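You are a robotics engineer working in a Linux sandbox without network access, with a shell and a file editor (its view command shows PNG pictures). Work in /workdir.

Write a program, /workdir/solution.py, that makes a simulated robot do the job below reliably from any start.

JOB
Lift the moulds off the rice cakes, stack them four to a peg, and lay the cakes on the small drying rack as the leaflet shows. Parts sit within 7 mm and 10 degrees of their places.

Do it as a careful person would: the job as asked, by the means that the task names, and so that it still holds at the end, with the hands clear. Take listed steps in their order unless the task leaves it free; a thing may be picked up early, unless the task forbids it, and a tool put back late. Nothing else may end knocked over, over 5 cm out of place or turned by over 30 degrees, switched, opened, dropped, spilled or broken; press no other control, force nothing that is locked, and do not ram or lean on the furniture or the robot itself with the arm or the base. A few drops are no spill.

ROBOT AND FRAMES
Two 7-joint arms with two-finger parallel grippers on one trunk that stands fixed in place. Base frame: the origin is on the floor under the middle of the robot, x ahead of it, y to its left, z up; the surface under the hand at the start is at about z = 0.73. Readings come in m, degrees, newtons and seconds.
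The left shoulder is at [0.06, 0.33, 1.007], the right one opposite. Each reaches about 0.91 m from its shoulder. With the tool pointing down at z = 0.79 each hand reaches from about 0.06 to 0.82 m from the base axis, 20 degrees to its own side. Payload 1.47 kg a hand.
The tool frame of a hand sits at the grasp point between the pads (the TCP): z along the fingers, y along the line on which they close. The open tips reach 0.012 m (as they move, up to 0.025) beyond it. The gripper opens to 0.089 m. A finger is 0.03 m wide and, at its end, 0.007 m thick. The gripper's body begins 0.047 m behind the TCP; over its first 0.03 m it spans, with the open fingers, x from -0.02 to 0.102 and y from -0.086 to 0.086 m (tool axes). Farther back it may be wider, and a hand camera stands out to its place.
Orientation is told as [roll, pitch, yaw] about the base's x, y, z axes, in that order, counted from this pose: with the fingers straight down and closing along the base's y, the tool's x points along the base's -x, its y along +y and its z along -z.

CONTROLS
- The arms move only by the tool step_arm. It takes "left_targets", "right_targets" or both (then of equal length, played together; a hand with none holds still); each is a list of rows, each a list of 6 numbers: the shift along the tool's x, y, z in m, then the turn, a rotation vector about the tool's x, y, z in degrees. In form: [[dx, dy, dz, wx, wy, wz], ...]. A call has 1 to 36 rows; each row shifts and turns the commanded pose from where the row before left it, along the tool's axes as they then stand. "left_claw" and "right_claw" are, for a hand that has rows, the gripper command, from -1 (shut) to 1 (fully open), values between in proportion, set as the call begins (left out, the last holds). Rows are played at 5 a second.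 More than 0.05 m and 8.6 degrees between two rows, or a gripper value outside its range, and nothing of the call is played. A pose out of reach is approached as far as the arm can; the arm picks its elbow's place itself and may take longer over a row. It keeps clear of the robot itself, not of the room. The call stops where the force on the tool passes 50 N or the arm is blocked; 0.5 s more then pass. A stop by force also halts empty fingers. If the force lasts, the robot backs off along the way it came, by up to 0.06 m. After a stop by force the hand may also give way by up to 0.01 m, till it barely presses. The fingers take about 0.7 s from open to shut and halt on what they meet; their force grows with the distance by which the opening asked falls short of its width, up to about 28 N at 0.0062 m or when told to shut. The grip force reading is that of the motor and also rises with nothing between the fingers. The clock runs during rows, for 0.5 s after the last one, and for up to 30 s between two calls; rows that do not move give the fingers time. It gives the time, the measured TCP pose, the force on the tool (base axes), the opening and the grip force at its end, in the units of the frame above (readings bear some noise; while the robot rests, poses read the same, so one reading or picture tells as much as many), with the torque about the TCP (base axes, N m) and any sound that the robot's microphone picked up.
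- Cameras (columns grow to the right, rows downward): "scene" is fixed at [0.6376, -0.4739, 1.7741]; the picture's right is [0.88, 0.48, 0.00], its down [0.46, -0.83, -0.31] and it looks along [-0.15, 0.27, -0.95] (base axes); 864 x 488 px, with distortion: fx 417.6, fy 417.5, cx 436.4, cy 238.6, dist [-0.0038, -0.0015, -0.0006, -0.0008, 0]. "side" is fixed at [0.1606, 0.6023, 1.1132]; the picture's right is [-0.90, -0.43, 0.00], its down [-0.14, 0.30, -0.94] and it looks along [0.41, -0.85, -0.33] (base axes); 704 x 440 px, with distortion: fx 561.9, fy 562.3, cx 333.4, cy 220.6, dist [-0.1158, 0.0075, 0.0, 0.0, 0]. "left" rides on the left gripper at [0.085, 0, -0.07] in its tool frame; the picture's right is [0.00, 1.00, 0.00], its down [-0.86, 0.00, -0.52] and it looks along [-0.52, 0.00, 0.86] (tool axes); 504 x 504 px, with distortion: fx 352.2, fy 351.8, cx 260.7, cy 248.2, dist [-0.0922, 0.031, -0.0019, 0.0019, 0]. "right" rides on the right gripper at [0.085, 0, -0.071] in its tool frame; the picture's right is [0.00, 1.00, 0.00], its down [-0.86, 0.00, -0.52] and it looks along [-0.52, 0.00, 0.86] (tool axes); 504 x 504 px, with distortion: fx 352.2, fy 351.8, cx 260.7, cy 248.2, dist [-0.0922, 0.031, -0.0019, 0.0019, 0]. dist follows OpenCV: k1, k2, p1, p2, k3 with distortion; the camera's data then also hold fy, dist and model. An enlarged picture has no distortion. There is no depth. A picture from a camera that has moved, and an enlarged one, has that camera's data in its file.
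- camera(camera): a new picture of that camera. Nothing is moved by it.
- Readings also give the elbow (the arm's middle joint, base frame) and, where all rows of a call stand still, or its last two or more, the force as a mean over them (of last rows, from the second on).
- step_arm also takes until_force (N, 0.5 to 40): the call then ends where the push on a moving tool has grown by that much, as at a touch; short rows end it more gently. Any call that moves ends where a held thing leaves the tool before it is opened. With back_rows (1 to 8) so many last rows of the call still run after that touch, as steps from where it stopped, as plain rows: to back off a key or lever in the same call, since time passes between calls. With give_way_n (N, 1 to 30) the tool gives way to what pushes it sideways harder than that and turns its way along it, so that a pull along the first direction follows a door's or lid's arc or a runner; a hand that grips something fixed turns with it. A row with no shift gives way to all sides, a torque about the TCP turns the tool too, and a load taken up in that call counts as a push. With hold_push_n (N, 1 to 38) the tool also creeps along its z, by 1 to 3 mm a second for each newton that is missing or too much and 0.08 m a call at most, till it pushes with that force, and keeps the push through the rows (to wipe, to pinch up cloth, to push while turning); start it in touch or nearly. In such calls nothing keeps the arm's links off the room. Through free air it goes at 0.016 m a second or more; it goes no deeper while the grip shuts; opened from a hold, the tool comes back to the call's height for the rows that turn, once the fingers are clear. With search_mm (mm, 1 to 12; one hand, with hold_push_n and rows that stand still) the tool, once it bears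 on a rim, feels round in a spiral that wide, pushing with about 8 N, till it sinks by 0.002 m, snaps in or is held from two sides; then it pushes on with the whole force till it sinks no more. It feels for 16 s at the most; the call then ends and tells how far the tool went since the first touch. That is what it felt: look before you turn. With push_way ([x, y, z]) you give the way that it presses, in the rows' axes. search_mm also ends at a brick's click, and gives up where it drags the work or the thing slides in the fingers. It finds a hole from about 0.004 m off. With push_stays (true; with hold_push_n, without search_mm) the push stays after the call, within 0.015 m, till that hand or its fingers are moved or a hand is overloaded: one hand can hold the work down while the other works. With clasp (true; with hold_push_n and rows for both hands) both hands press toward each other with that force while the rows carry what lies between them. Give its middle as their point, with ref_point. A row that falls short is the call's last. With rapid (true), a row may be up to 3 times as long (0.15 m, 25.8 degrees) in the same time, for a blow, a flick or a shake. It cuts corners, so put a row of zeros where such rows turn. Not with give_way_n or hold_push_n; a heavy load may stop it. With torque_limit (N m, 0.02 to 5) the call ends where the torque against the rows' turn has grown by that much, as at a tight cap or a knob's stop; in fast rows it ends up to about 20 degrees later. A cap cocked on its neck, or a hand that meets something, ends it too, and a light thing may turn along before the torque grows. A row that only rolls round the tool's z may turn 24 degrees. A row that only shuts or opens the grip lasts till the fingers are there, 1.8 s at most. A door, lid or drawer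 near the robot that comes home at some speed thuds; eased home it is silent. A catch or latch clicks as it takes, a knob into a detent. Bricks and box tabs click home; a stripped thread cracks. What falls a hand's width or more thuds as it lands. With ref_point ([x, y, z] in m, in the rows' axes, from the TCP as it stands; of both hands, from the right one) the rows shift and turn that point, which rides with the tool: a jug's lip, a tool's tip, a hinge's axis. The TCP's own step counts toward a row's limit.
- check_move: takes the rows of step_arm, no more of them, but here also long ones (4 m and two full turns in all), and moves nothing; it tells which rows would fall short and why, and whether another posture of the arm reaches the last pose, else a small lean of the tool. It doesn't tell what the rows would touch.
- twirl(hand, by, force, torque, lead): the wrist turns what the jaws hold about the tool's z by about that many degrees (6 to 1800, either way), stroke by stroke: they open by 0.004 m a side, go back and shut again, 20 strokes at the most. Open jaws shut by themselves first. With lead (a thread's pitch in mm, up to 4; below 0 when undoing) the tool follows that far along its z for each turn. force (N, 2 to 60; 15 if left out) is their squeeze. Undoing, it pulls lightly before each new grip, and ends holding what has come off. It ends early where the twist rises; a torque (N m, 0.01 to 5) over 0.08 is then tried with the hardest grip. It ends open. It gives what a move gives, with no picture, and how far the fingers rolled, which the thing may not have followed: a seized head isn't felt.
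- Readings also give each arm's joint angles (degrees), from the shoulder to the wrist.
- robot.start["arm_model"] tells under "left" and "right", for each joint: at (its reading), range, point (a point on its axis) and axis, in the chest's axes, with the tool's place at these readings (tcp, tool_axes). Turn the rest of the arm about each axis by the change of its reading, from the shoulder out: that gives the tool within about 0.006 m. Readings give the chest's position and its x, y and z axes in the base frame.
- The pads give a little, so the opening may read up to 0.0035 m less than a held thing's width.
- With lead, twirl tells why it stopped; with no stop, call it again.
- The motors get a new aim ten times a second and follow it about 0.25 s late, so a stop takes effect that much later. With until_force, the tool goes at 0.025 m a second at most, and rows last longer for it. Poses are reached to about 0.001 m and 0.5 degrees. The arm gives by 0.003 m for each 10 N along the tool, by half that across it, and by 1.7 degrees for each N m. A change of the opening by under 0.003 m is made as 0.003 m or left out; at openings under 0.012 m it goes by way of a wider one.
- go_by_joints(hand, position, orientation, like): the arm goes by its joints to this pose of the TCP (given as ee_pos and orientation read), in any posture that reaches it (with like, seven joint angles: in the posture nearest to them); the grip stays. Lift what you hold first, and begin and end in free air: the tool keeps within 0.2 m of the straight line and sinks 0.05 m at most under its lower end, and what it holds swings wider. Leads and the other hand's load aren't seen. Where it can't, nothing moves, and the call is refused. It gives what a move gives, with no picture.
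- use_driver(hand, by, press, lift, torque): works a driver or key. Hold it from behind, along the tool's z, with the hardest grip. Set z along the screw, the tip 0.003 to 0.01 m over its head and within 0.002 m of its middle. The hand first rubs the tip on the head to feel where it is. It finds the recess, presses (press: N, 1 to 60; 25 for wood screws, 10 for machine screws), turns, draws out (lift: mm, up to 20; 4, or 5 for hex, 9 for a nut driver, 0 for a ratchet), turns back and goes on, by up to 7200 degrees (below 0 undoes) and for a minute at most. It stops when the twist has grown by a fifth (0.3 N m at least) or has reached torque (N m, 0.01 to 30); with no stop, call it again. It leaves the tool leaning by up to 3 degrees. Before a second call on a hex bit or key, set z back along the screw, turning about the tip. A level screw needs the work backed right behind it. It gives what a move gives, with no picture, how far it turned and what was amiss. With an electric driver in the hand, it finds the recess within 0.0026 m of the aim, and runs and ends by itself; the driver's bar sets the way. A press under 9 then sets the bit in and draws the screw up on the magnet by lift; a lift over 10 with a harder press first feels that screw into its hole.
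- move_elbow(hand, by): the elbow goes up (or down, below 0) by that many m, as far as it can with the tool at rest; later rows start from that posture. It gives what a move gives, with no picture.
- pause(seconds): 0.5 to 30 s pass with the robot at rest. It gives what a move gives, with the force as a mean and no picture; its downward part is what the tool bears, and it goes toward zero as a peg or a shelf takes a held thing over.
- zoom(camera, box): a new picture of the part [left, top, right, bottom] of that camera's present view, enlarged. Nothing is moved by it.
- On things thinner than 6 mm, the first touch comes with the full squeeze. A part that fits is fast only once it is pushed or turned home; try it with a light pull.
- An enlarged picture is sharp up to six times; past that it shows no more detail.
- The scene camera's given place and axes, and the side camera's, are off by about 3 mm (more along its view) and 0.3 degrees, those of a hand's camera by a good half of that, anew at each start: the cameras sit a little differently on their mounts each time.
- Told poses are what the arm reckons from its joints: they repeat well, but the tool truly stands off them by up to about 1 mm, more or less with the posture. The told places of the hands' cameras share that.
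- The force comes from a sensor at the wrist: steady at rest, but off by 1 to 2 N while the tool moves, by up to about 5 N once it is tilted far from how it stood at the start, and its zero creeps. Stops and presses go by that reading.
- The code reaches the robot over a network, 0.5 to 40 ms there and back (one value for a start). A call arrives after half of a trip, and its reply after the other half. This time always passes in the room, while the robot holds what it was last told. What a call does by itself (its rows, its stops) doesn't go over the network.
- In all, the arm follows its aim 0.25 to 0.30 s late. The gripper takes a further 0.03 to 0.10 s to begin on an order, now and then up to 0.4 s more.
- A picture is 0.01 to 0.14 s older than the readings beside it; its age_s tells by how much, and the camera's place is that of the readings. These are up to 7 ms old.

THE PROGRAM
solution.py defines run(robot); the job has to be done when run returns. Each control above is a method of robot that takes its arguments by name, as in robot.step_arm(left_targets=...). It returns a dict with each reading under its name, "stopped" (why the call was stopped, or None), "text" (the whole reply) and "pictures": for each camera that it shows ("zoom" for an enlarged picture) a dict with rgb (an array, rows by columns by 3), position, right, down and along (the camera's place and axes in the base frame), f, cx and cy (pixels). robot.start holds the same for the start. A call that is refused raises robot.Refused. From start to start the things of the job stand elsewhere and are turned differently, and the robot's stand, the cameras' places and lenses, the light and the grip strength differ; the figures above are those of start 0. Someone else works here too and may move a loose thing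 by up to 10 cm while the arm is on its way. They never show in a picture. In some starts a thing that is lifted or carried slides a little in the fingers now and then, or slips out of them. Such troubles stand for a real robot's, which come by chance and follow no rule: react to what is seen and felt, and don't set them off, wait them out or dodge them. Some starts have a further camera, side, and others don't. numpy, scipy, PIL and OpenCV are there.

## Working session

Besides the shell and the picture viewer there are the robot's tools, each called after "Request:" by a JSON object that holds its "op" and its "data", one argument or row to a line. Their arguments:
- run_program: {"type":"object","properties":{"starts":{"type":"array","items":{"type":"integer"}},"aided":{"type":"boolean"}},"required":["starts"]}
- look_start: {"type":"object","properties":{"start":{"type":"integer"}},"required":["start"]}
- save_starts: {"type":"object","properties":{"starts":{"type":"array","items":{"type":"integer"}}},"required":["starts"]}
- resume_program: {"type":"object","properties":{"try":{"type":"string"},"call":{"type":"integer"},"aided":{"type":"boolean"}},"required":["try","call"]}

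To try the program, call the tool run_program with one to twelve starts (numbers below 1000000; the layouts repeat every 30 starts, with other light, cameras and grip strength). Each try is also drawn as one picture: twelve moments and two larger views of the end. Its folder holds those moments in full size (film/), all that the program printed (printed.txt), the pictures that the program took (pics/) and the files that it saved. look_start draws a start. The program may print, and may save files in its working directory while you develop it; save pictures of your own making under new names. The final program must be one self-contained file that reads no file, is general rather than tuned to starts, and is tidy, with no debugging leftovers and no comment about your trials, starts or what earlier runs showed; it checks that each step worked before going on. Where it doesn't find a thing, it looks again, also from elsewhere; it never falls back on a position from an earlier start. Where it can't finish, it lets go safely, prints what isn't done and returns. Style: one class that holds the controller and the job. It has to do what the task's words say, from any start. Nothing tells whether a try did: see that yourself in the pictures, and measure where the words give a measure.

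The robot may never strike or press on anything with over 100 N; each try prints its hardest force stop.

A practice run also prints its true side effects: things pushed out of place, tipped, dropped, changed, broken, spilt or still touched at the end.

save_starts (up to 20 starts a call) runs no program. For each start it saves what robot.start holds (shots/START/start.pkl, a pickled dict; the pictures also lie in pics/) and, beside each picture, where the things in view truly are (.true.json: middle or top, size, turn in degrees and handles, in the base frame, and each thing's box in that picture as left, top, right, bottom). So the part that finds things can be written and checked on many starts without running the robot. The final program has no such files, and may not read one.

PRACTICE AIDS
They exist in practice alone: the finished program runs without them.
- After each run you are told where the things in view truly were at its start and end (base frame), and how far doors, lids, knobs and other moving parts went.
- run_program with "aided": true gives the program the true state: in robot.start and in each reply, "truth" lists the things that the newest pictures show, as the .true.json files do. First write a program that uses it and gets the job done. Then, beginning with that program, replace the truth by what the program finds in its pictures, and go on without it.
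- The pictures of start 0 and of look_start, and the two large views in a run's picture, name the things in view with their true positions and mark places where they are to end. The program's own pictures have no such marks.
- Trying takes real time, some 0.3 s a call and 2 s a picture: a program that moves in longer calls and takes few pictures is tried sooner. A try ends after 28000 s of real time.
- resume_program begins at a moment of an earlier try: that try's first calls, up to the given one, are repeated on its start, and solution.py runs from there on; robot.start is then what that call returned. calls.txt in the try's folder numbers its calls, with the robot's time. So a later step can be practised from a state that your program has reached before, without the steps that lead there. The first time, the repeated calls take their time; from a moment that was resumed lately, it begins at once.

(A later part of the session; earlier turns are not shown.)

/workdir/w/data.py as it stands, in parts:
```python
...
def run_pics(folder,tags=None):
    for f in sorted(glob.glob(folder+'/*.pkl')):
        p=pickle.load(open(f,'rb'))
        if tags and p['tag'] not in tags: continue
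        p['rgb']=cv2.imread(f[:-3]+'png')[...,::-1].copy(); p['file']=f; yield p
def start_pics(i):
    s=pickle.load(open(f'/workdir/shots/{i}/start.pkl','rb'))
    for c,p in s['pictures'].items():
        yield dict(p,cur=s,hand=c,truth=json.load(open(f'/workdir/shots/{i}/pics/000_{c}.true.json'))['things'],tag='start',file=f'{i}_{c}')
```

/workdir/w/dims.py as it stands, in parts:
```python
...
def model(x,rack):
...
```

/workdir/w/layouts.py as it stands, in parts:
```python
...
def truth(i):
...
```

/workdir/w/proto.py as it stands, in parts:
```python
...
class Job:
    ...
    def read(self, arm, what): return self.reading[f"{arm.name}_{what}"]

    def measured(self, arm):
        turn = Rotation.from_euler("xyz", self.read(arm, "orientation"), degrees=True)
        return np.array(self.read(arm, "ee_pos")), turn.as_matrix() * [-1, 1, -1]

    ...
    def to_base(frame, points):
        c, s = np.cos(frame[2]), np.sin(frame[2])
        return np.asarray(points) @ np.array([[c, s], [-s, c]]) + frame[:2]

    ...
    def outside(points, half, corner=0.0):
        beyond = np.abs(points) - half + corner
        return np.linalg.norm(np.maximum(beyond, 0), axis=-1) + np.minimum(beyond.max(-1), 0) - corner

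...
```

View /workdir/w/a.png

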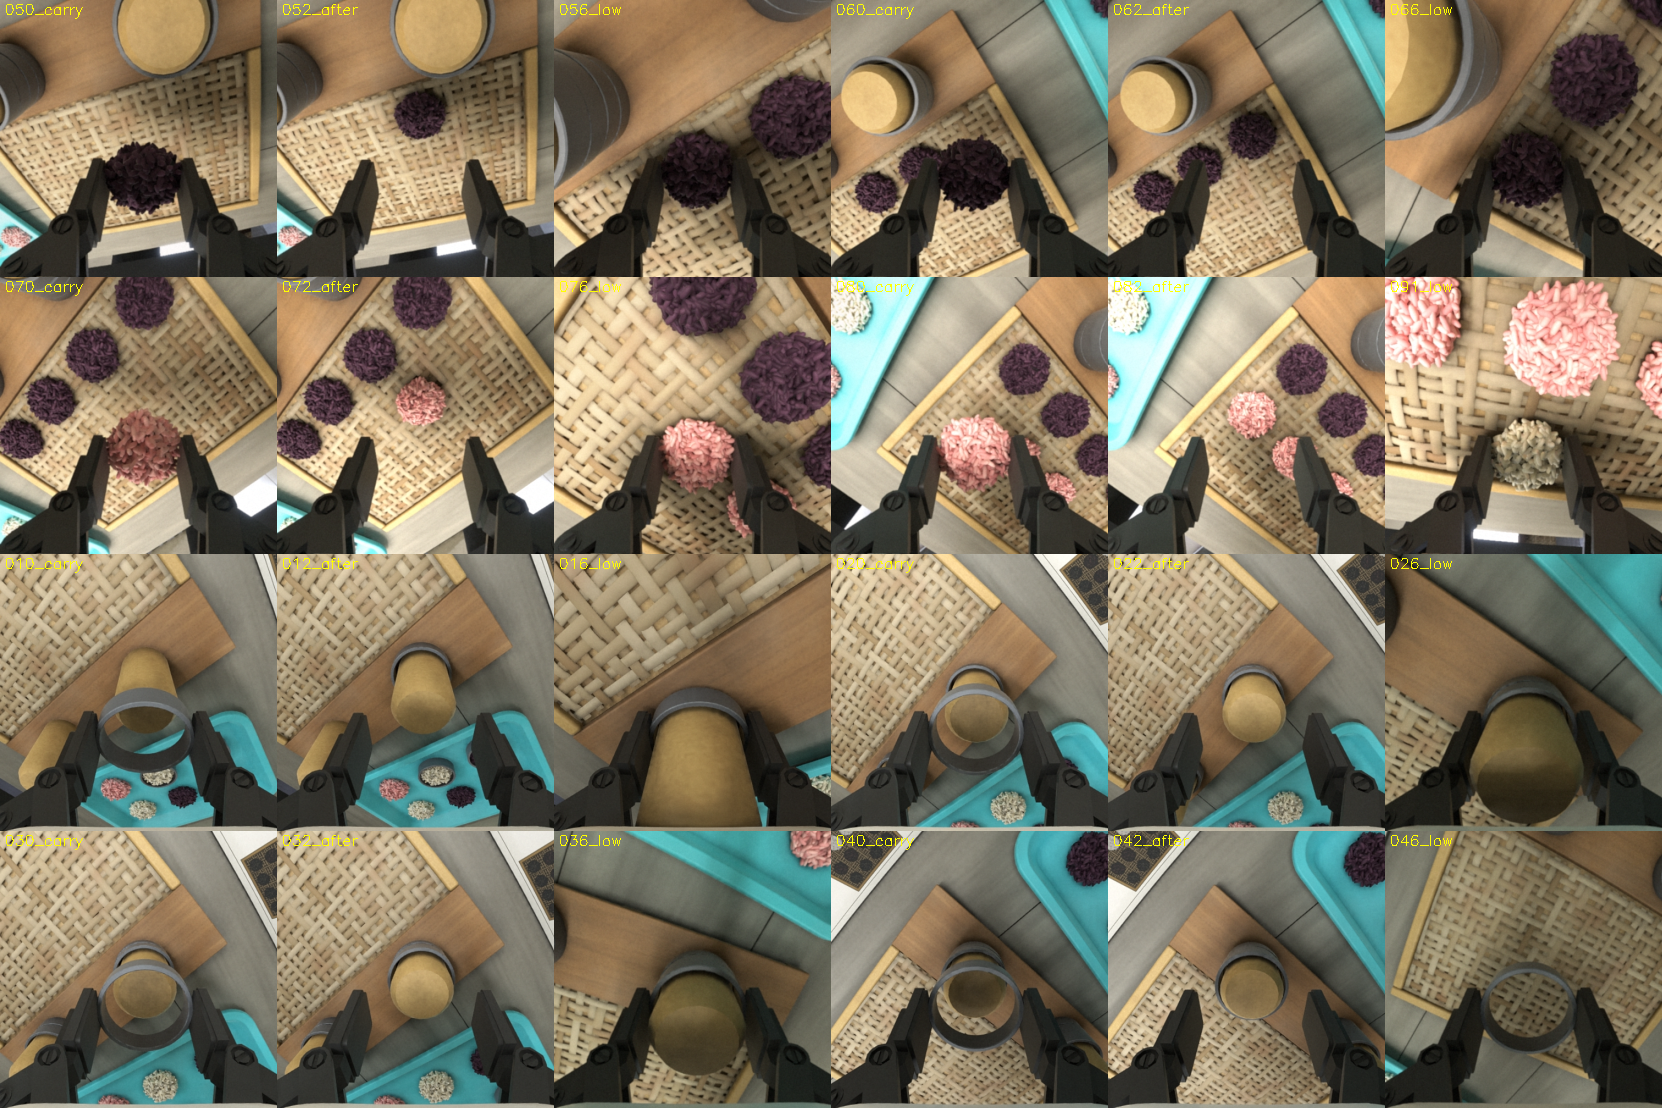

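```bash
cd /workdir; cat > w/see.py <<'E'
from proto import *
class See(Job):
    CAMERA_MOUNT = np.array([0.085, 0.0, -0.070])
    CAMERA_AXES = np.array([[0.0, 1.0, 0.0], [-0.856, 0.0, -0.517], [-0.517, 0.0, 0.856]])

    def view(self, camera, picture):
        red, green, blue = cv2.split(np.log(cv2.GaussianBlur(picture["rgb"].astype(np.float32), (0, 0), 0.6) + 8))
        warm_cast, purple_cast = self.casts.get(camera, (0.25, 0.0))
        view = Record(camera=camera, position=np.array(picture["position"]),
                      axes=np.array([picture[way] for way in ("right", "down", "along")]),
                      focal=np.array([picture["f"], picture.get("fy", picture["f"])]),
                      centre=np.array([picture["cx"], picture["cy"]]), lens=picture.get("dist", np.zeros(5)),
                      light=(red + green + blue) / 3, warm=red - blue - np.float32(warm_cast), purple=red + blue - 2 * green - np.float32(purple_cast),
                      free=np.ones(red.shape, np.float32))
        for arm in self.arms:
            if arm.name == camera:
                view.tcp, view.tool = self.measured(arm)
                view.position, view.axes = view.tcp + view.tool @ self.CAMERA_MOUNT, self.CAMERA_AXES @ view.tool.T
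                half = self.read(arm, "grip_width") / 2
                for side in (-1, 1):
                    tip = self.tip(2 * half)
                    finger = [(x, side * (half + y), z) for x in (-0.016, 0.016) for y, z in ((0, tip), (0.008, tip), (0.016, tip - 0.008), (0, tip - 0.04))]
                    link = [(x, side * y, z) for x in (-0.016, 0.016) for y, z in ((half + 0.004, tip - 0.035), (half + 0.03, tip - 0.035), (0.09, -0.047), (half+0.01, -0.047))]
                    for shape in (finger, link):
                        outline = self.project(view, view.tcp + np.array(shape) @ view.tool.T)
                        cv2.fillConvexPoly(view.free, cv2.convexHull(outline.astype(np.int32)), 0)
                view.free[-28:] = 0
        return view

    @staticmethod
    def project(view, points):
        seen = (points - view.position) @ view.axes.T
        flat = np.clip(seen[..., :2] / np.maximum(seen[..., 2:], 1e-3), -1.3, 1.3)
        spread = (flat ** 2).sum(-1, keepdims=True)
        k1, k2, p1, p2 = view.lens[:4]
        skew = np.array([p2, p1])
        bent = flat * (1 + k1 * spread + k2 * spread ** 2 + 2 * (flat @ skew)[..., None]) + skew * spread
        return view.centre + view.focal * bent

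    def sample(self, view, image, points):
        pixels = self.project(view, points).astype(np.float32)
        values = cv2.remap(image, pixels.reshape(-1, *pixels.shape[-2:]), None, cv2.INTER_LINEAR)
        return values.reshape(pixels.shape[:-1] + image.shape[2:])

    @staticmethod
    def grid(half, step):
        counts = np.round(np.array(half) / step).astype(int)
        return np.dstack(np.meshgrid(*(np.arange(-n, n + 1) * step for n in counts)))

    def level(self, places, height):
        return np.concatenate([places, np.zeros_like(places[..., :1]) + self.table + height], -1)

    @staticmethod
    def ramp(values, zero, one):
        return np.clip((values - zero) / (one - zero), 0, 1)

    @staticmethod
    def blur(image, sigma):
        return cv2.GaussianBlur(image, (0, 0), sigma)

    @staticmethod
    def match(image, pattern, step, turns):
        size = np.array(pattern.shape[1::-1])
        best = (-np.inf, None)
        for turn in turns:
            turned = cv2.warpAffine(pattern, cv2.getRotationMatrix2D((size - 1) / 2, -turn, 1), size)
            scores = cv2.matchTemplate(image, turned, cv2.TM_CCORR)
            _, peak, _, spot = cv2.minMaxLoc(scores)
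            if peak > best[0]:
                best = peak, np.r_[(spot - (np.array(scores.shape[::-1]) - 1) / 2) * step, np.radians(turn)]
        return best

    def locate(self, view, image, model, height, frame, reach, turns, step):
        cells = self.grid((0.23, 0.23), step)
        pattern = model(cells).astype(np.float32)
        pattern -= self.blur(pattern, 0.008 / step)
        places = self.to_base(frame, self.grid(np.add(reach, 0.23), step))
        peak, found = self.match(self.sample(view, image * view.free, self.level(places, height)), pattern, step, turns)
        return np.r_[self.to_base(frame, found[:2]), frame[2] + found[2]], peak / (pattern * model(cells)).sum()

    def tray_model(self, cells):
        return (self.outside(cells, self.TRAY_HALF, self.TRAY_CORNER) < 0) - 0.5

    def rack_model(self, cells):
        return (self.outside(cells, self.RACK_HALF) < 0) - 0.4 * (self.outside(cells - self.MAT_MIDDLE, self.MAT_HALF) < 0) - 0.5

    def turquoise(self, view):
        return self.ramp(view.purple + view.warm, -0.3, -0.8)

    def wood(self, view):
        return self.ramp(view.warm, 0.0, 0.45)

def make(p, casts={}):
    j = See.__new__(See); j.table = 0.73; j.reading = p['cur']; j.arms = [Record(name=n) for n in ('left', 'right')]; j.casts = dict(casts)
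    return j
E
cat > w/t1.py <<'E'
import sys; sys.path.insert(0,'w')
from see import *; from data import *; import layouts
for i in range(30):
    P={p['hand']:p for p in start_pics(i)}; p=P['scene']; j=make(p); v=j.view('scene',p); T=layouts.truth(i); t0=time.time()
    out=[]
    for y in (0.2,-0.55):
        tr,q=j.locate(v,j.turquoise(v)-.5,j.tray_model,0.028,np.array([0.55,y,0]),(0.3,0.32),np.arange(-90,90,3),0.005)
        C=np.array([c for k,c in T['cakes'] if (c[1]>T['rack'][1])==(y>0)]).mean(0)
        out+=[((tr[:2]-C)*1000).round(),round(np.degrees(tr[2])),round(q,2)]
        cells=j.grid((.19,.15),.004); d=j.outside(cells,j.TRAY_HALF,j.TRAY_CORNER); pts=j.level(j.to_base(tr,cells[(d>.015)&(d<.035)]),0)[None]
        cast=(np.median(j.sample(v,v.warm,pts))+.25,np.median(j.sample(v,v.purple,pts))); out+=[np.round(cast,2)]
    j.casts['scene']=cast; v=j.view('scene',p)
    r,q=j.locate(v,j.wood(v)-.5,j.rack_model,0.018,np.array([0.55,-0.2,0]),(0.3,0.3),np.arange(0,360,3),0.005)
    print(i,*out,'rack',((r[:2]-T['rack'][:2])*1000).round(),round((np.degrees(r[2]-T['rack'][2])+180)%360-180),round(q,2),round(time.time()-t0,1))
E
python w/t1.py
```

```text
0 [ -6. -13.] -3 0.67 [ 0.24 -0.09] [-8. -7.] -6 0.69 [ 0.24 -0.09] rack [ -6. -10.] 0 0.51 0.1
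1 [ 5. -2.] 12 0.54 [ 0.11 -0.07] [ 5. -2.] -3 0.6 [ 0.12 -0.09] rack [ 3. -6.] 1 0.49 0.1
2 [  2. -10.] 12 0.47 [ 0.09 -0.09] [-5. -4.] 0 0.55 [ 0.1  -0.11] rack [-1. -8.] 0 0.47 0.1
3 [ 4. -2.] 0 0.5 [ 0.18 -0.16] [-7.  3.] 9 0.44 [ 0.19 -0.18] rack [ 1. -3.] -1 0.37 0.1
4 [ -2. -14.] 3 0.59 [ 0.23 -0.14] [ 5. -7.] 0 0.47 [ 0.22 -0.15] rack [ 0. -8.] 0 0.5 0.1
5 [ 2. -4.] -9 0.52 [ 0.11 -0.09] [ 3. -2.] -9 0.51 [ 0.12 -0.11] rack [-1. -4.] 0 0.47 0.1
6 [ 5. -6.] 0 0.63 [ 0.12 -0.15] [-4. -1.] 3 0.49 [ 0.11 -0.17] rack [-1. -2.] -1 0.52 0.1
7 [ 3. -9.] -3 0.4 [ 0.03 -0.13] [ 8. -5.] 0 0.48 [ 0.04 -0.14] rack [ 2. -4.] 1 0.49 0.1
8 [ -8. -10.] 0 0.56 [ 0.2  -0.09] [-7. -9.] -3 0.41 [ 0.19 -0.11] rack [ 0. -7.] 1 0.32 0.1
9 [ 6. -2.] -3 0.62 [ 0.25 -0.14] [ 0. -2.] -6 0.62 [ 0.25 -0.16] rack [ 0. -4.] -1 0.53 0.1
10 [ 3. -3.] 0 0.6 [ 0.24 -0.13] [-0.  6.] -6 0.61 [ 0.23 -0.14] rack [-2.  2.] 1 0.46 0.1
11 [-4. -6.] -6 0.51 [ 0.2  -0.13] [-0. -5.] 0 0.56 [ 0.2  -0.14] rack [ 1. -2.] 1 0.33 0.1
12 [  9. -12.] 0 0.49 [ 0.2  -0.16] [12. -8.] 0 0.52 [ 0.22 -0.16] rack [ 9. -7.] 1 0.39 0.1
13 [ 7. -6.] -12 0.63 [ 0.22 -0.1 ] [ 7. -6.] 0 0.58 [ 0.21 -0.12] rack [ 1. -7.] 0 0.48 0.1
14 [-5.  2.] 0 0.48 [ 0.18 -0.14] [1. 3.] 6 0.48 [ 0.19 -0.16] rack [-1.  3.] 1 0.42 0.1
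15 [-3. -1.] -6 0.57 [ 0.2  -0.14] [-7.  3.] 0 0.67 [ 0.2  -0.16] rack [-6. -1.] -2 0.46 0.1
16 [ 7. -8.] -9 0.7 [ 0.23 -0.12] [6. 6.] -3 0.67 [ 0.23 -0.14] rack [ 9. -1.] 1 0.61 0.1
17 [10. -0.] -3 0.71 [ 0.24 -0.11] [10.  7.] -6 0.74 [ 0.24 -0.13] rack [10.  4.] -1 0.58 0.1
18 [ 9. -4.] -15 0.58 [ 0.26 -0.13] [5. 1.] 12 0.69 [ 0.26 -0.15] rack [ 5. -2.] 1 0.54 0.1
19 [ 1. -6.] -3 0.67 [ 0.28 -0.11] [ 3. -4.] 0 0.6 [ 0.27 -0.13] rack [ 1. -7.] -1 0.49 0.1
20 [ 6. -2.] -6 0.55 [ 0.15 -0.11] [ 0. -1.] 3 0.59 [ 0.15 -0.13] rack [ 4. -1.] -1 0.47 0.1
21 [-6. -1.] 6 0.32 [ 0.06 -0.07] [9. 5.] 0 0.5 [ 0.17 -0.14] rack [0. 0.] 1 0.41 0.1
22 [ 15. -14.] 9 0.43 [ 0.13 -0.13] [13. -1.] -6 0.58 [ 0.14 -0.14] rack [11. -5.] -1 0.46 0.1
23 [-4. -3.] 3 0.54 [ 0.17 -0.12] [ 4. -1.] -9 0.44 [ 0.18 -0.11] rack [ 1. -2.] 0 0.42 0.1
24 [7. 3.] 9 0.54 [ 0.02 -0.06] [7. 7.] -6 0.54 [ 0.03 -0.09] rack [1. 1.] 0 0.5 0.1
25 [-5. -3.] 12 0.45 [ 0.16 -0.08] [2. 4.] 3 0.44 [ 0.14 -0.09] rack [-2. -1.] -1 0.45 0.1
26 [-8.  5.] 3 0.5 [ 0.12 -0.06] [-7.  2.] 3 0.54 [ 0.14 -0.09] rack [-4.  4.] 1 0.22 0.1
27 [ 6. -3.] 3 0.51 [ 0.32 -0.16] [13. -0.] 0 0.66 [ 0.33 -0.18] rack [ 2. -2.] -178 0.22 0.1
28 [ 2. -4.] -18 0.51 [ 0.15 -0.11] [2. 2.] 3 0.57 [ 0.16 -0.12] rack [-1. -3.] 1 0.52 0.1
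29 [ 3. -2.] 12 0.53 [ 0.17 -0.08] [-3.  3.] -3 0.59 [ 0.18 -0.1 ] rack [ 1. -3.] -1 0.47 0.1
```

```bash
cd /workdir; cat >> w/see.py <<'E'

def rack_of(p):
    for t in p['truth']:
        if 'rack' in t['name']: return np.r_[t['centre'][:2], np.radians(t['yaw'])]
def casts_of(folder):
    import data
    out={}
    for p in data.run_pics(folder,['tray']):
        j=make(p); v=j.view(p['hand'],p); pos=v.tcp
        tr,q=j.locate(v,j.turquoise(v)-.5,j.tray_model,0.028,np.r_[pos[:2],0],(0.1,0.1),np.arange(-90,90,2),0.003)
        cells=j.grid((.19,.15),.004); d=j.outside(cells,j.TRAY_HALF,j.TRAY_CORNER); pts=j.level(j.to_base(tr,cells[(d>.015)&(d<.035)]),0)[None]
        ok=j.sample(v,v.free,pts)>.99
        out.setdefault(p['hand'],[]).append((np.median(j.sample(v,v.warm,pts)[ok])+.25,np.median(j.sample(v,v.purple,pts)[ok])))
    return {k:np.median(c,0) for k,c in out.items()}, out
def weave(j, view, frame, half):
    points = j.level(j.to_base(frame, j.grid(half, 0.001)), j.MAT_TOP)
    light = j.sample(view, view.light, points)
    woody = (view.warm > 0.08) & (view.purple < 0.15) & (view.purple>-0.5)
    seen = j.sample(view, view.free * woody, points)
    detail = (light - j.blur(light * seen, 3) / (j.blur(seen, 3) + 1e-3)) * seen
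    return detail / np.sqrt(j.blur(detail ** 2, 6) / (j.blur(seen, 6) + 1e-3) + 0.03 ** 2)
E
cat > w/t2.py <<'E'
import sys; sys.path.insert(0,'w')
from see import *; from data import *
for s in (0,2,7):
    f=f'runs/008_start{s}'; casts,raw=casts_of(f); print(s,{k:np.round(c,2).tolist() for k,c in raw.items()})
    pat=None; rows={}
    for p in run_pics(f,['rack','carry','low','after']):
        j=make(p,casts); v=j.view(p['hand'],p); T=rack_of(p); t0=time.time()
        if T is None: continue
        if p['tag']=='rack':
            r,q=j.locate(v,j.wood(v)-.5,j.rack_model,0.018,np.r_[T[:2]+[.03,-.02],0],(0.12,0.12),np.arange(0,360,2),0.004)
            r,q2=j.locate(v,j.wood(v)-.5,j.rack_model,0.018,r,(0.008,0.008),np.arange(-2,2.1,.25),0.001)
            print('rack',((r[:2]-T[:2])*1000).round(1),round((np.degrees(r[2]-T[2])+180)%360-180,2),round(q,2),round(q2,2),round(time.time()-t0,1))
            if pat is None:
                fr=np.r_[j.to_base(r,j.MAT_MIDDLE),r[2]]; pat=weave(j,v,fr,(.165,.13))*(j.outside(j.grid((.165,.13),.001),j.MAT_HALF)<-0.004); pat=pat.astype(np.float32)
            continue
        g=T+[.004,-.003,.007]; fr=np.r_[j.to_base(g,j.MAT_MIDDLE),g[2]]
        im=weave(j,v,fr,(.165+.11,.13+.11))
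        pk,fd=j.match(im,pat,0.001,np.arange(-3,3.1,.5))
        est=np.r_[j.to_base(fr,fd[:2]),fr[2]+fd[2]]; est[:2]=j.to_base(est,-j.MAT_MIDDLE)
        turned=cv2.warpAffine(pat,cv2.getRotationMatrix2D((165,130),-np.degrees(fd[2]),1),(331,261)); sc=cv2.matchTemplate(im,turned,cv2.TM_CCORR)
        u,w=(np.round(fd[:2]*1000)+110).astype(int); crop=im[w:w+261,u:u+331]; n=((crop!=0)&(turned!=0)); ncc=pk/np.sqrt((crop**2*n).sum()*(turned**2*n).sum())
        z=pk/sc.std(); sc[max(w-4,0):w+5,max(u-4,0):u+5]=0
        L=p['note']['local']; e=(j.to_base(est,L)-j.to_base(T,L))*1000
        rows.setdefault(p['tag'],[]).append(f"{p['file'].split('/')[-1][:3]}{p['hand'][0]}({e[0]:.1f},{e[1]:.1f}) c{ncc:.2f} 2nd{sc.max()/pk:.2f} n{n.sum()/1000:.0f}")
    for k in ('carry','low'): print(k,' | '.join(rows[k]))
    print(time.time()-t0)
E
python w/t2.py
```

```text
0 {'left': [[0.27000001072883606, -0.10999999940395355], [0.27000001072883606, -0.10999999940395355], [0.28999999165534973, -0.10999999940395355]], 'right': [[0.28999999165534973, -0.10999999940395355], [0.2800000011920929, -0.10999999940395355], [0.28999999165534973, -0.11999999731779099]]}
rack [2. 0.] 0.0 0.55 0.52 0.3
rack [2. 0.] 0.0 0.55 0.52 0.3
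carry 010r(0.5,1.2) c0.69 2nd0.63 n20 | 015r(0.5,0.2) c0.74 2nd0.62 n12 | 020r(1.1,1.5) c0.73 2nd0.65 n20 | 025r(0.5,0.2) c0.72 2nd0.60 n15 | 030r(0.9,-0.5) c0.75 2nd0.62 n19 | 035r(1.1,1.5) c0.73 2nd0.66 n22 | 040r(0.5,-2.8) c0.66 2nd0.65 n25 | 045l(1.1,2.5) c0.65 2nd0.66 n20 | 050r(1.7,-1.3) c0.73 2nd0.65 n34 | 055r(1.9,-0.7) c0.74 2nd0.64 n33 | 060r(2.2,1.3) c0.74 2nd0.74 n24 | 065r(-0.2,0.3) c0.71 2nd0.63 n22 | 075r(2.2,-0.8) c0.69 2nd0.63 n34 | 080r(1.7,0.2) c0.69 2nd0.72 n31 | 085r(2.2,1.2) c0.72 2nd0.80 n19 | 090r(2.7,0.7) c0.49 2nd0.77 n28 | 095r(2.9,-1.9) c0.55 2nd0.64 n27 | 100r(3.7,-2.3) c0.39 2nd0.69 n18 | 105r(3.2,1.7) c0.35 2nd0.85 n15
low 011r(0.5,1.2) c0.59 2nd0.72 n6 | 016r(0.5,0.2) c0.58 2nd0.61 n6 | 021r(0.5,1.2) c0.62 2nd0.73 n8 | 026r(0.5,0.2) c0.64 2nd0.58 n8 | 031r(0.5,-0.8) c0.67 2nd0.61 n12 | 036r(1.1,1.5) c0.70 2nd0.67 n12 | 041r(0.5,-2.8) c0.63 2nd0.68 n17 | 046l(0.5,1.2) c0.59 2nd0.69 n14 | 051r(2.0,-0.7) c0.57 2nd0.61 n17 | 056r(2.2,-0.3) c0.54 2nd0.69 n14 | 061r(2.2,0.7) c0.61 2nd0.74 n10 | 066r(-0.3,-0.3) c0.47 2nd0.72 n7 | 076r(2.2,0.2) c0.54 2nd0.78 n20 | 081r(2.7,0.2) c0.55 2nd0.75 n19 | 086r(3.1,1.2) c0.57 2nd0.96 n9 | 091r(4.0,0.1) c0.41 2nd0.80 n10 | 096r(3.2,-1.3) c0.47 2nd0.64 n12 | 101r(3.7,-3.3) c0.35 2nd0.77 n7 | 106r(100.5,103.4) c0.23 2nd0.96 n10
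0.3284924030303955
2 {'left': [[0.11999999731779099, -0.09000000357627869], [0.10999999940395355, -0.09000000357627869], [0.11999999731779099, -0.09000000357627869]], 'right': [[0.14000000059604645, -0.10000000149011612], [0.14000000059604645, -0.09000000357627869], [0.1599999964237213, -0.11999999731779099]]}
rack [-0.  -1.1] 0.5 0.44 0.49 0.3
rack [-0.  -0.1] 0.5 0.46 0.5 0.3
carry 010r(1.6,-1.1) c0.65 2nd0.73 n23 | 015r(1.6,-0.1) c0.72 2nd0.60 n18 | 020r(1.6,-0.1) c0.74 2nd0.60 n18 | 025r(1.6,-1.1) c0.65 2nd0.73 n22 | 030r(1.6,-1.1) c0.65 2nd0.70 n19 | 035r(0.6,-0.1) c0.67 2nd0.74 n22 | 040r(1.7,0.9) c0.61 2nd0.75 n18 | 045r(2.6,-0.2) c0.61 2nd0.76 n22 | 050r(1.4,-0.6) c0.70 2nd0.70 n34 | 055r(0.9,0.4) c0.72 2nd0.62 n29 | 060r(1.8,-1.7) c0.67 2nd0.66 n18 | 065r(0.4,0.4) c0.72 2nd0.67 n22 | 070r(0.4,-0.1) c0.71 2nd0.63 n31 | 075r(-0.1,-0.1) c0.73 2nd0.63 n30 | 080r(-0.6,-0.0) c0.70 2nd0.65 n18 | 090r(-0.1,-0.5) c0.69 2nd0.70 n25 | 095r(0.3,-2.6) c0.62 2nd0.65 n24 | 100r(-0.6,-0.5) c0.45 2nd0.66 n16 | 105r(-0.2,-1.5) c0.65 2nd0.64 n13
low 011r(77.3,-91.1) c0.13 2nd0.97 n24 | 016r(1.6,-0.1) c0.64 2nd0.64 n7 | 021r(1.6,-0.1) c0.65 2nd0.64 n9 | 026r(1.6,-1.1) c0.37 2nd0.92 n9 | 031r(2.6,-1.2) c0.48 2nd0.84 n10 | 036r(1.6,-0.1) c0.49 2nd0.92 n9 | 041r(1.7,0.9) c0.55 2nd0.83 n11 | 046r(2.6,-1.2) c0.55 2nd0.79 n13 | 051r(2.3,-1.7) c0.43 2nd0.70 n17 | 056r(0.9,0.4) c0.59 2nd0.75 n10 | 061r(1.8,-1.7) c0.55 2nd0.81 n6 | 066r(1.5,1.4) c0.56 2nd0.77 n8 | 071r(1.3,-1.1) c0.58 2nd0.64 n18 | 076r(-0.1,-0.1) c0.61 2nd0.68 n17 | 081r(-0.6,1.0) c0.57 2nd0.84 n8 | 091r(-0.1,-0.5) c0.49 2nd0.73 n14 | 096r(-0.7,-2.5) c0.50 2nd0.71 n9 | 101r(-0.6,-0.5) c0.46 2nd0.96 n5 | 106r(-0.3,-2.5) c0.39 2nd0.71 n11
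0.3294243812561035
7 {'left': [[0.10999999940395355, -0.12999999523162842], [0.10999999940395355, -0.11999999731779099], [0.11999999731779099, -0.12999999523162842]], 'right': [[0.10000000149011612, -0.09000000357627869], [0.10000000149011612, -0.10000000149011612], [0.10999999940395355, -0.10999999940395355]]}
rack [2. 0.] 0.0 0.56 0.58 0.3
rack [ 1.  -0.1] 0.0 0.55 0.57 0.3
carry 010r(2.9,-0.8) c0.73 2nd0.66 n19 | 015r(2.4,-0.7) c0.75 2nd0.68 n11 | 020r(3.2,-1.2) c0.75 2nd0.72 n26 | 025l(2.9,-3.7) c0.63 2nd0.73 n19 | 030r(3.4,-0.6) c0.71 2nd0.72 n25 | 035l(2.0,-4.8) c0.59 2nd0.74 n21 | 040r(3.4,-2.2) c0.69 2nd0.73 n21 | 045l(1.4,-2.3) c0.77 2nd0.70 n42 | 050r(2.1,-2.0) c0.71 2nd0.69 n30 | 060l(2.4,-1.2) c0.77 2nd0.67 n33 | 065l(1.1,-2.1) c0.76 2nd0.66 n31 | 070l(1.5,-1.3) c0.76 2nd0.64 n32 | 075l(3.3,0.2) c0.69 2nd0.67 n28 | 080r(3.5,-1.2) c0.70 2nd0.74 n24 | 090r(2.0,-1.0) c0.67 2nd0.71 n21 | 100r(2.2,1.8) c0.62 2nd0.63 n26 | 105r(3.3,0.8) c0.48 2nd0.93 n13
low 011r(4.4,-0.4) c0.59 2nd0.71 n8 | 016r(2.4,-0.7) c0.67 2nd0.64 n7 | 021r(3.6,-1.6) c0.63 2nd0.73 n12 | 026l(-5.5,-97.9) c0.14 2nd0.95 n22 | 031r(3.4,-0.6) c0.66 2nd0.73 n14 | 036l(12.9,-85.1) c0.23 2nd0.93 n23 | 041r(2.9,-3.7) c0.60 2nd0.74 n13 | 046l(3.6,-1.5) c0.78 2nd0.68 n41 | 051r(1.7,-3.4) c0.55 2nd0.72 n14 | 061l(3.0,-1.4) c0.73 2nd0.66 n33 | 066l(1.1,-2.1) c0.77 2nd0.66 n31 | 071l(2.5,-1.4) c0.73 2nd0.63 n31 | 076l(3.3,0.2) c0.68 2nd0.68 n28 | 081r(3.5,-1.3) c0.54 2nd0.92 n10 | 091r(2.1,-2.0) c0.36 2nd0.94 n9 | 101r(2.2,1.8) c0.52 2nd0.63 n10 | 106r(70.9,31.9) c0.20 2nd1.00 n9
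0.3216540813446045
```

```bash
cd /workdir; cat > w/t3.py <<'E'
import sys; sys.path.insert(0,'w')
from see import *; from data import *
import collections
st=collections.defaultdict(list)
def acc(j,v,p):
    grain=j.blur(np.abs(v.light-j.blur(v.light,4)),4)
    rings=[t for t in p['truth'] if 'mould' in t['name']]
    for t in p['truth']:
        c=np.array(t['centre']); a=np.linspace(0,6.28,60); u=np.c_[np.cos(a),np.sin(a)]
        if t['tilt']>3: continue
        if 'cake' in t['name']:
            g=j.grid((.017,.017),.002); g=g[np.linalg.norm(g,axis=-1)<.017]; pts=np.c_[c[:2]+g,np.full(len(g),c[2]+.007)]; k=t['name'].split()[0]+('_hand' if c[2]>.77 else '_mat' if c[2]>.748 else '')
        elif 'mould' in t['name']:
            pts=np.c_[c[:2]+u*.02775,np.full(60,c[2]+.0075)]; k='rim'+('_up' if c[2]>.75 else '')
        else:
            g=j.grid((.13,.09),.005).reshape(-1,2)+j.MAT_MIDDLE; pts=j.level(j.to_base(rack_of(p),g),.014); k='mat'
            if p['tag'] not in('rack','start') or p['file'].split('/')[-1]>'050' and p['tag']!='start': continue
        ok=j.sample(v,v.free,pts[None])[0]>.99
        if ok.mean()<.9: continue
        st[k].append([np.median(j.sample(v,m,pts[None])[0][ok]) for m in (v.warm,v.purple,v.light,grain)])
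for s in (0,2,7):
    f=f'runs/008_start{s}'; casts,raw=casts_of(f)
    for p in run_pics(f,['tray','hover','rack','carry','after','grip']):
        j=make(p,casts); acc(j,j.view(p['hand'],p),p)
for k in sorted(st): print(k,len(st[k]),*[np.percentile(np.array(st[k])[:,i],[2,10,50,90,98]).round(2) for i in range(4)])
E
python w/t3.py | sed 's/  */ /g'
```

```text
black 89 [-0.02 -0. 0.01 0.04 0.05] [0.49 0.52 0.57 0.6 0.61] [3.26 3.56 3.85 4.16 4.31] [0.1 0.12 0.15 0.19 0.22]
black_hand 9 [0.01 0.03 0.06 0.08 0.09] [0.46 0.48 0.51 0.6 0.63] [3.06 3.2 3.43 3.66 3.92] [0.14 0.16 0.17 0.21 0.22]
black_mat 86 [0.01 0.02 0.03 0.05 0.11] [0.48 0.55 0.59 0.61 0.61] [3.48 3.61 3.88 4.22 4.43] [0.1 0.12 0.16 0.2 0.21]
mat 3 [0.22 0.22 0.23 0.24 0.25] [-0.03 -0.03 -0.02 -0.01 -0.01] [5.1 5.11 5.16 5.22 5.23] [0.05 0.05 0.06 0.06 0.06]
pink 88 [0.05 0.12 0.3 0.34 0.36] [0.21 0.28 0.39 0.42 0.43] [4.37 4.73 5.06 5.32 5.42] [0.07 0.08 0.1 0.14 0.15]
pink_hand 5 [0.33 0.33 0.36 0.39 0.39] [0.4 0.4 0.41 0.42 0.42] [4.4 4.41 4.71 5. 5.08] [0.1 0.1 0.12 0.13 0.14]
pink_mat 18 [0.1 0.12 0.2 0.32 0.33] [0.27 0.27 0.33 0.4 0.41] [4.78 4.97 5.3 5.38 5.39] [0.05 0.07 0.09 0.14 0.15]
rim 69 [-0.36 -0.29 -0.2 -0.16 -0.15] [-0.12 -0.06 0.02 0.06 0.07] [4.52 4.63 4.86 5.05 5.14] [0.09 0.11 0.16 0.22 0.24]
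rim_up 121 [-0.11 -0.08 0.08 0.34 0.42] [-0.13 -0.12 0.02 0.08 0.12] [3.81 4.15 4.58 5.01 5.06] [0.03 0.04 0.08 0.19 0.27]
white 127 [-0.03 0.02 0.07 0.1 0.13] [-0.05 -0.03 -0.02 -0. 0.02] [4.7 4.9 5.22 5.38 5.46] [0.06 0.08 0.1 0.13 0.16]
white_hand 11 [0.03 0.04 0.12 0.15 0.15] [-0.06 -0.06 -0.05 0.01 0.01] [4.6 4.65 4.81 5.46 5.47] [0.07 0.07 0.11 0.13 0.13]
white_mat 24 [-0.09 -0.07 0.01 0.09 0.11] [-0.03 -0.02 0.01 0.04 0.04] [5. 5.06 5.41 5.53 5.54] [0.04 0.04 0.07 0.14 0.15]
```

```bash
cd /workdir; cat > w/t4.py <<'E'
import sys; sys.path.insert(0,'w')
from see import *; from data import *
rows=[]
for s,ids in ((0,('107','108')),(2,('102','108')),(7,('107',))):
    f=f'runs/008_start{s}'; casts,raw=casts_of(f)
    for p in run_pics(f,['rack','after']):
        if p['file'].split('/')[-1][:3] not in ids: continue
        j=make(p,casts); v=j.view(p['hand'],p); T=rack_of(p)
        pts=j.level(j.to_base(T,j.grid((.19,.16),.001)+[0,-.01]),.028)
        S=lambda m:j.sample(v,m,pts)
        L=S(v.light); W=S(v.warm); G=j.blur(np.abs(j.blur(L,.5)-j.blur(L,2)),3)
        g=lambda m,a,b:cv2.cvtColor((np.clip((m-a)/(b-a),0,1)*255).astype(np.uint8),cv2.COLOR_GRAY2BGR)
        rows.append(np.hstack([S(p['rgb'][...,::-1].copy())*(S(v.free)[...,None]>.5),g(W,-.2,.4),g(S(v.purple),-.3,.4),g(G,0,.15)]))
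cv2.imwrite('w/a.png',np.vstack(rows))
E
python w/t4.py
```

```text
(no output)
```

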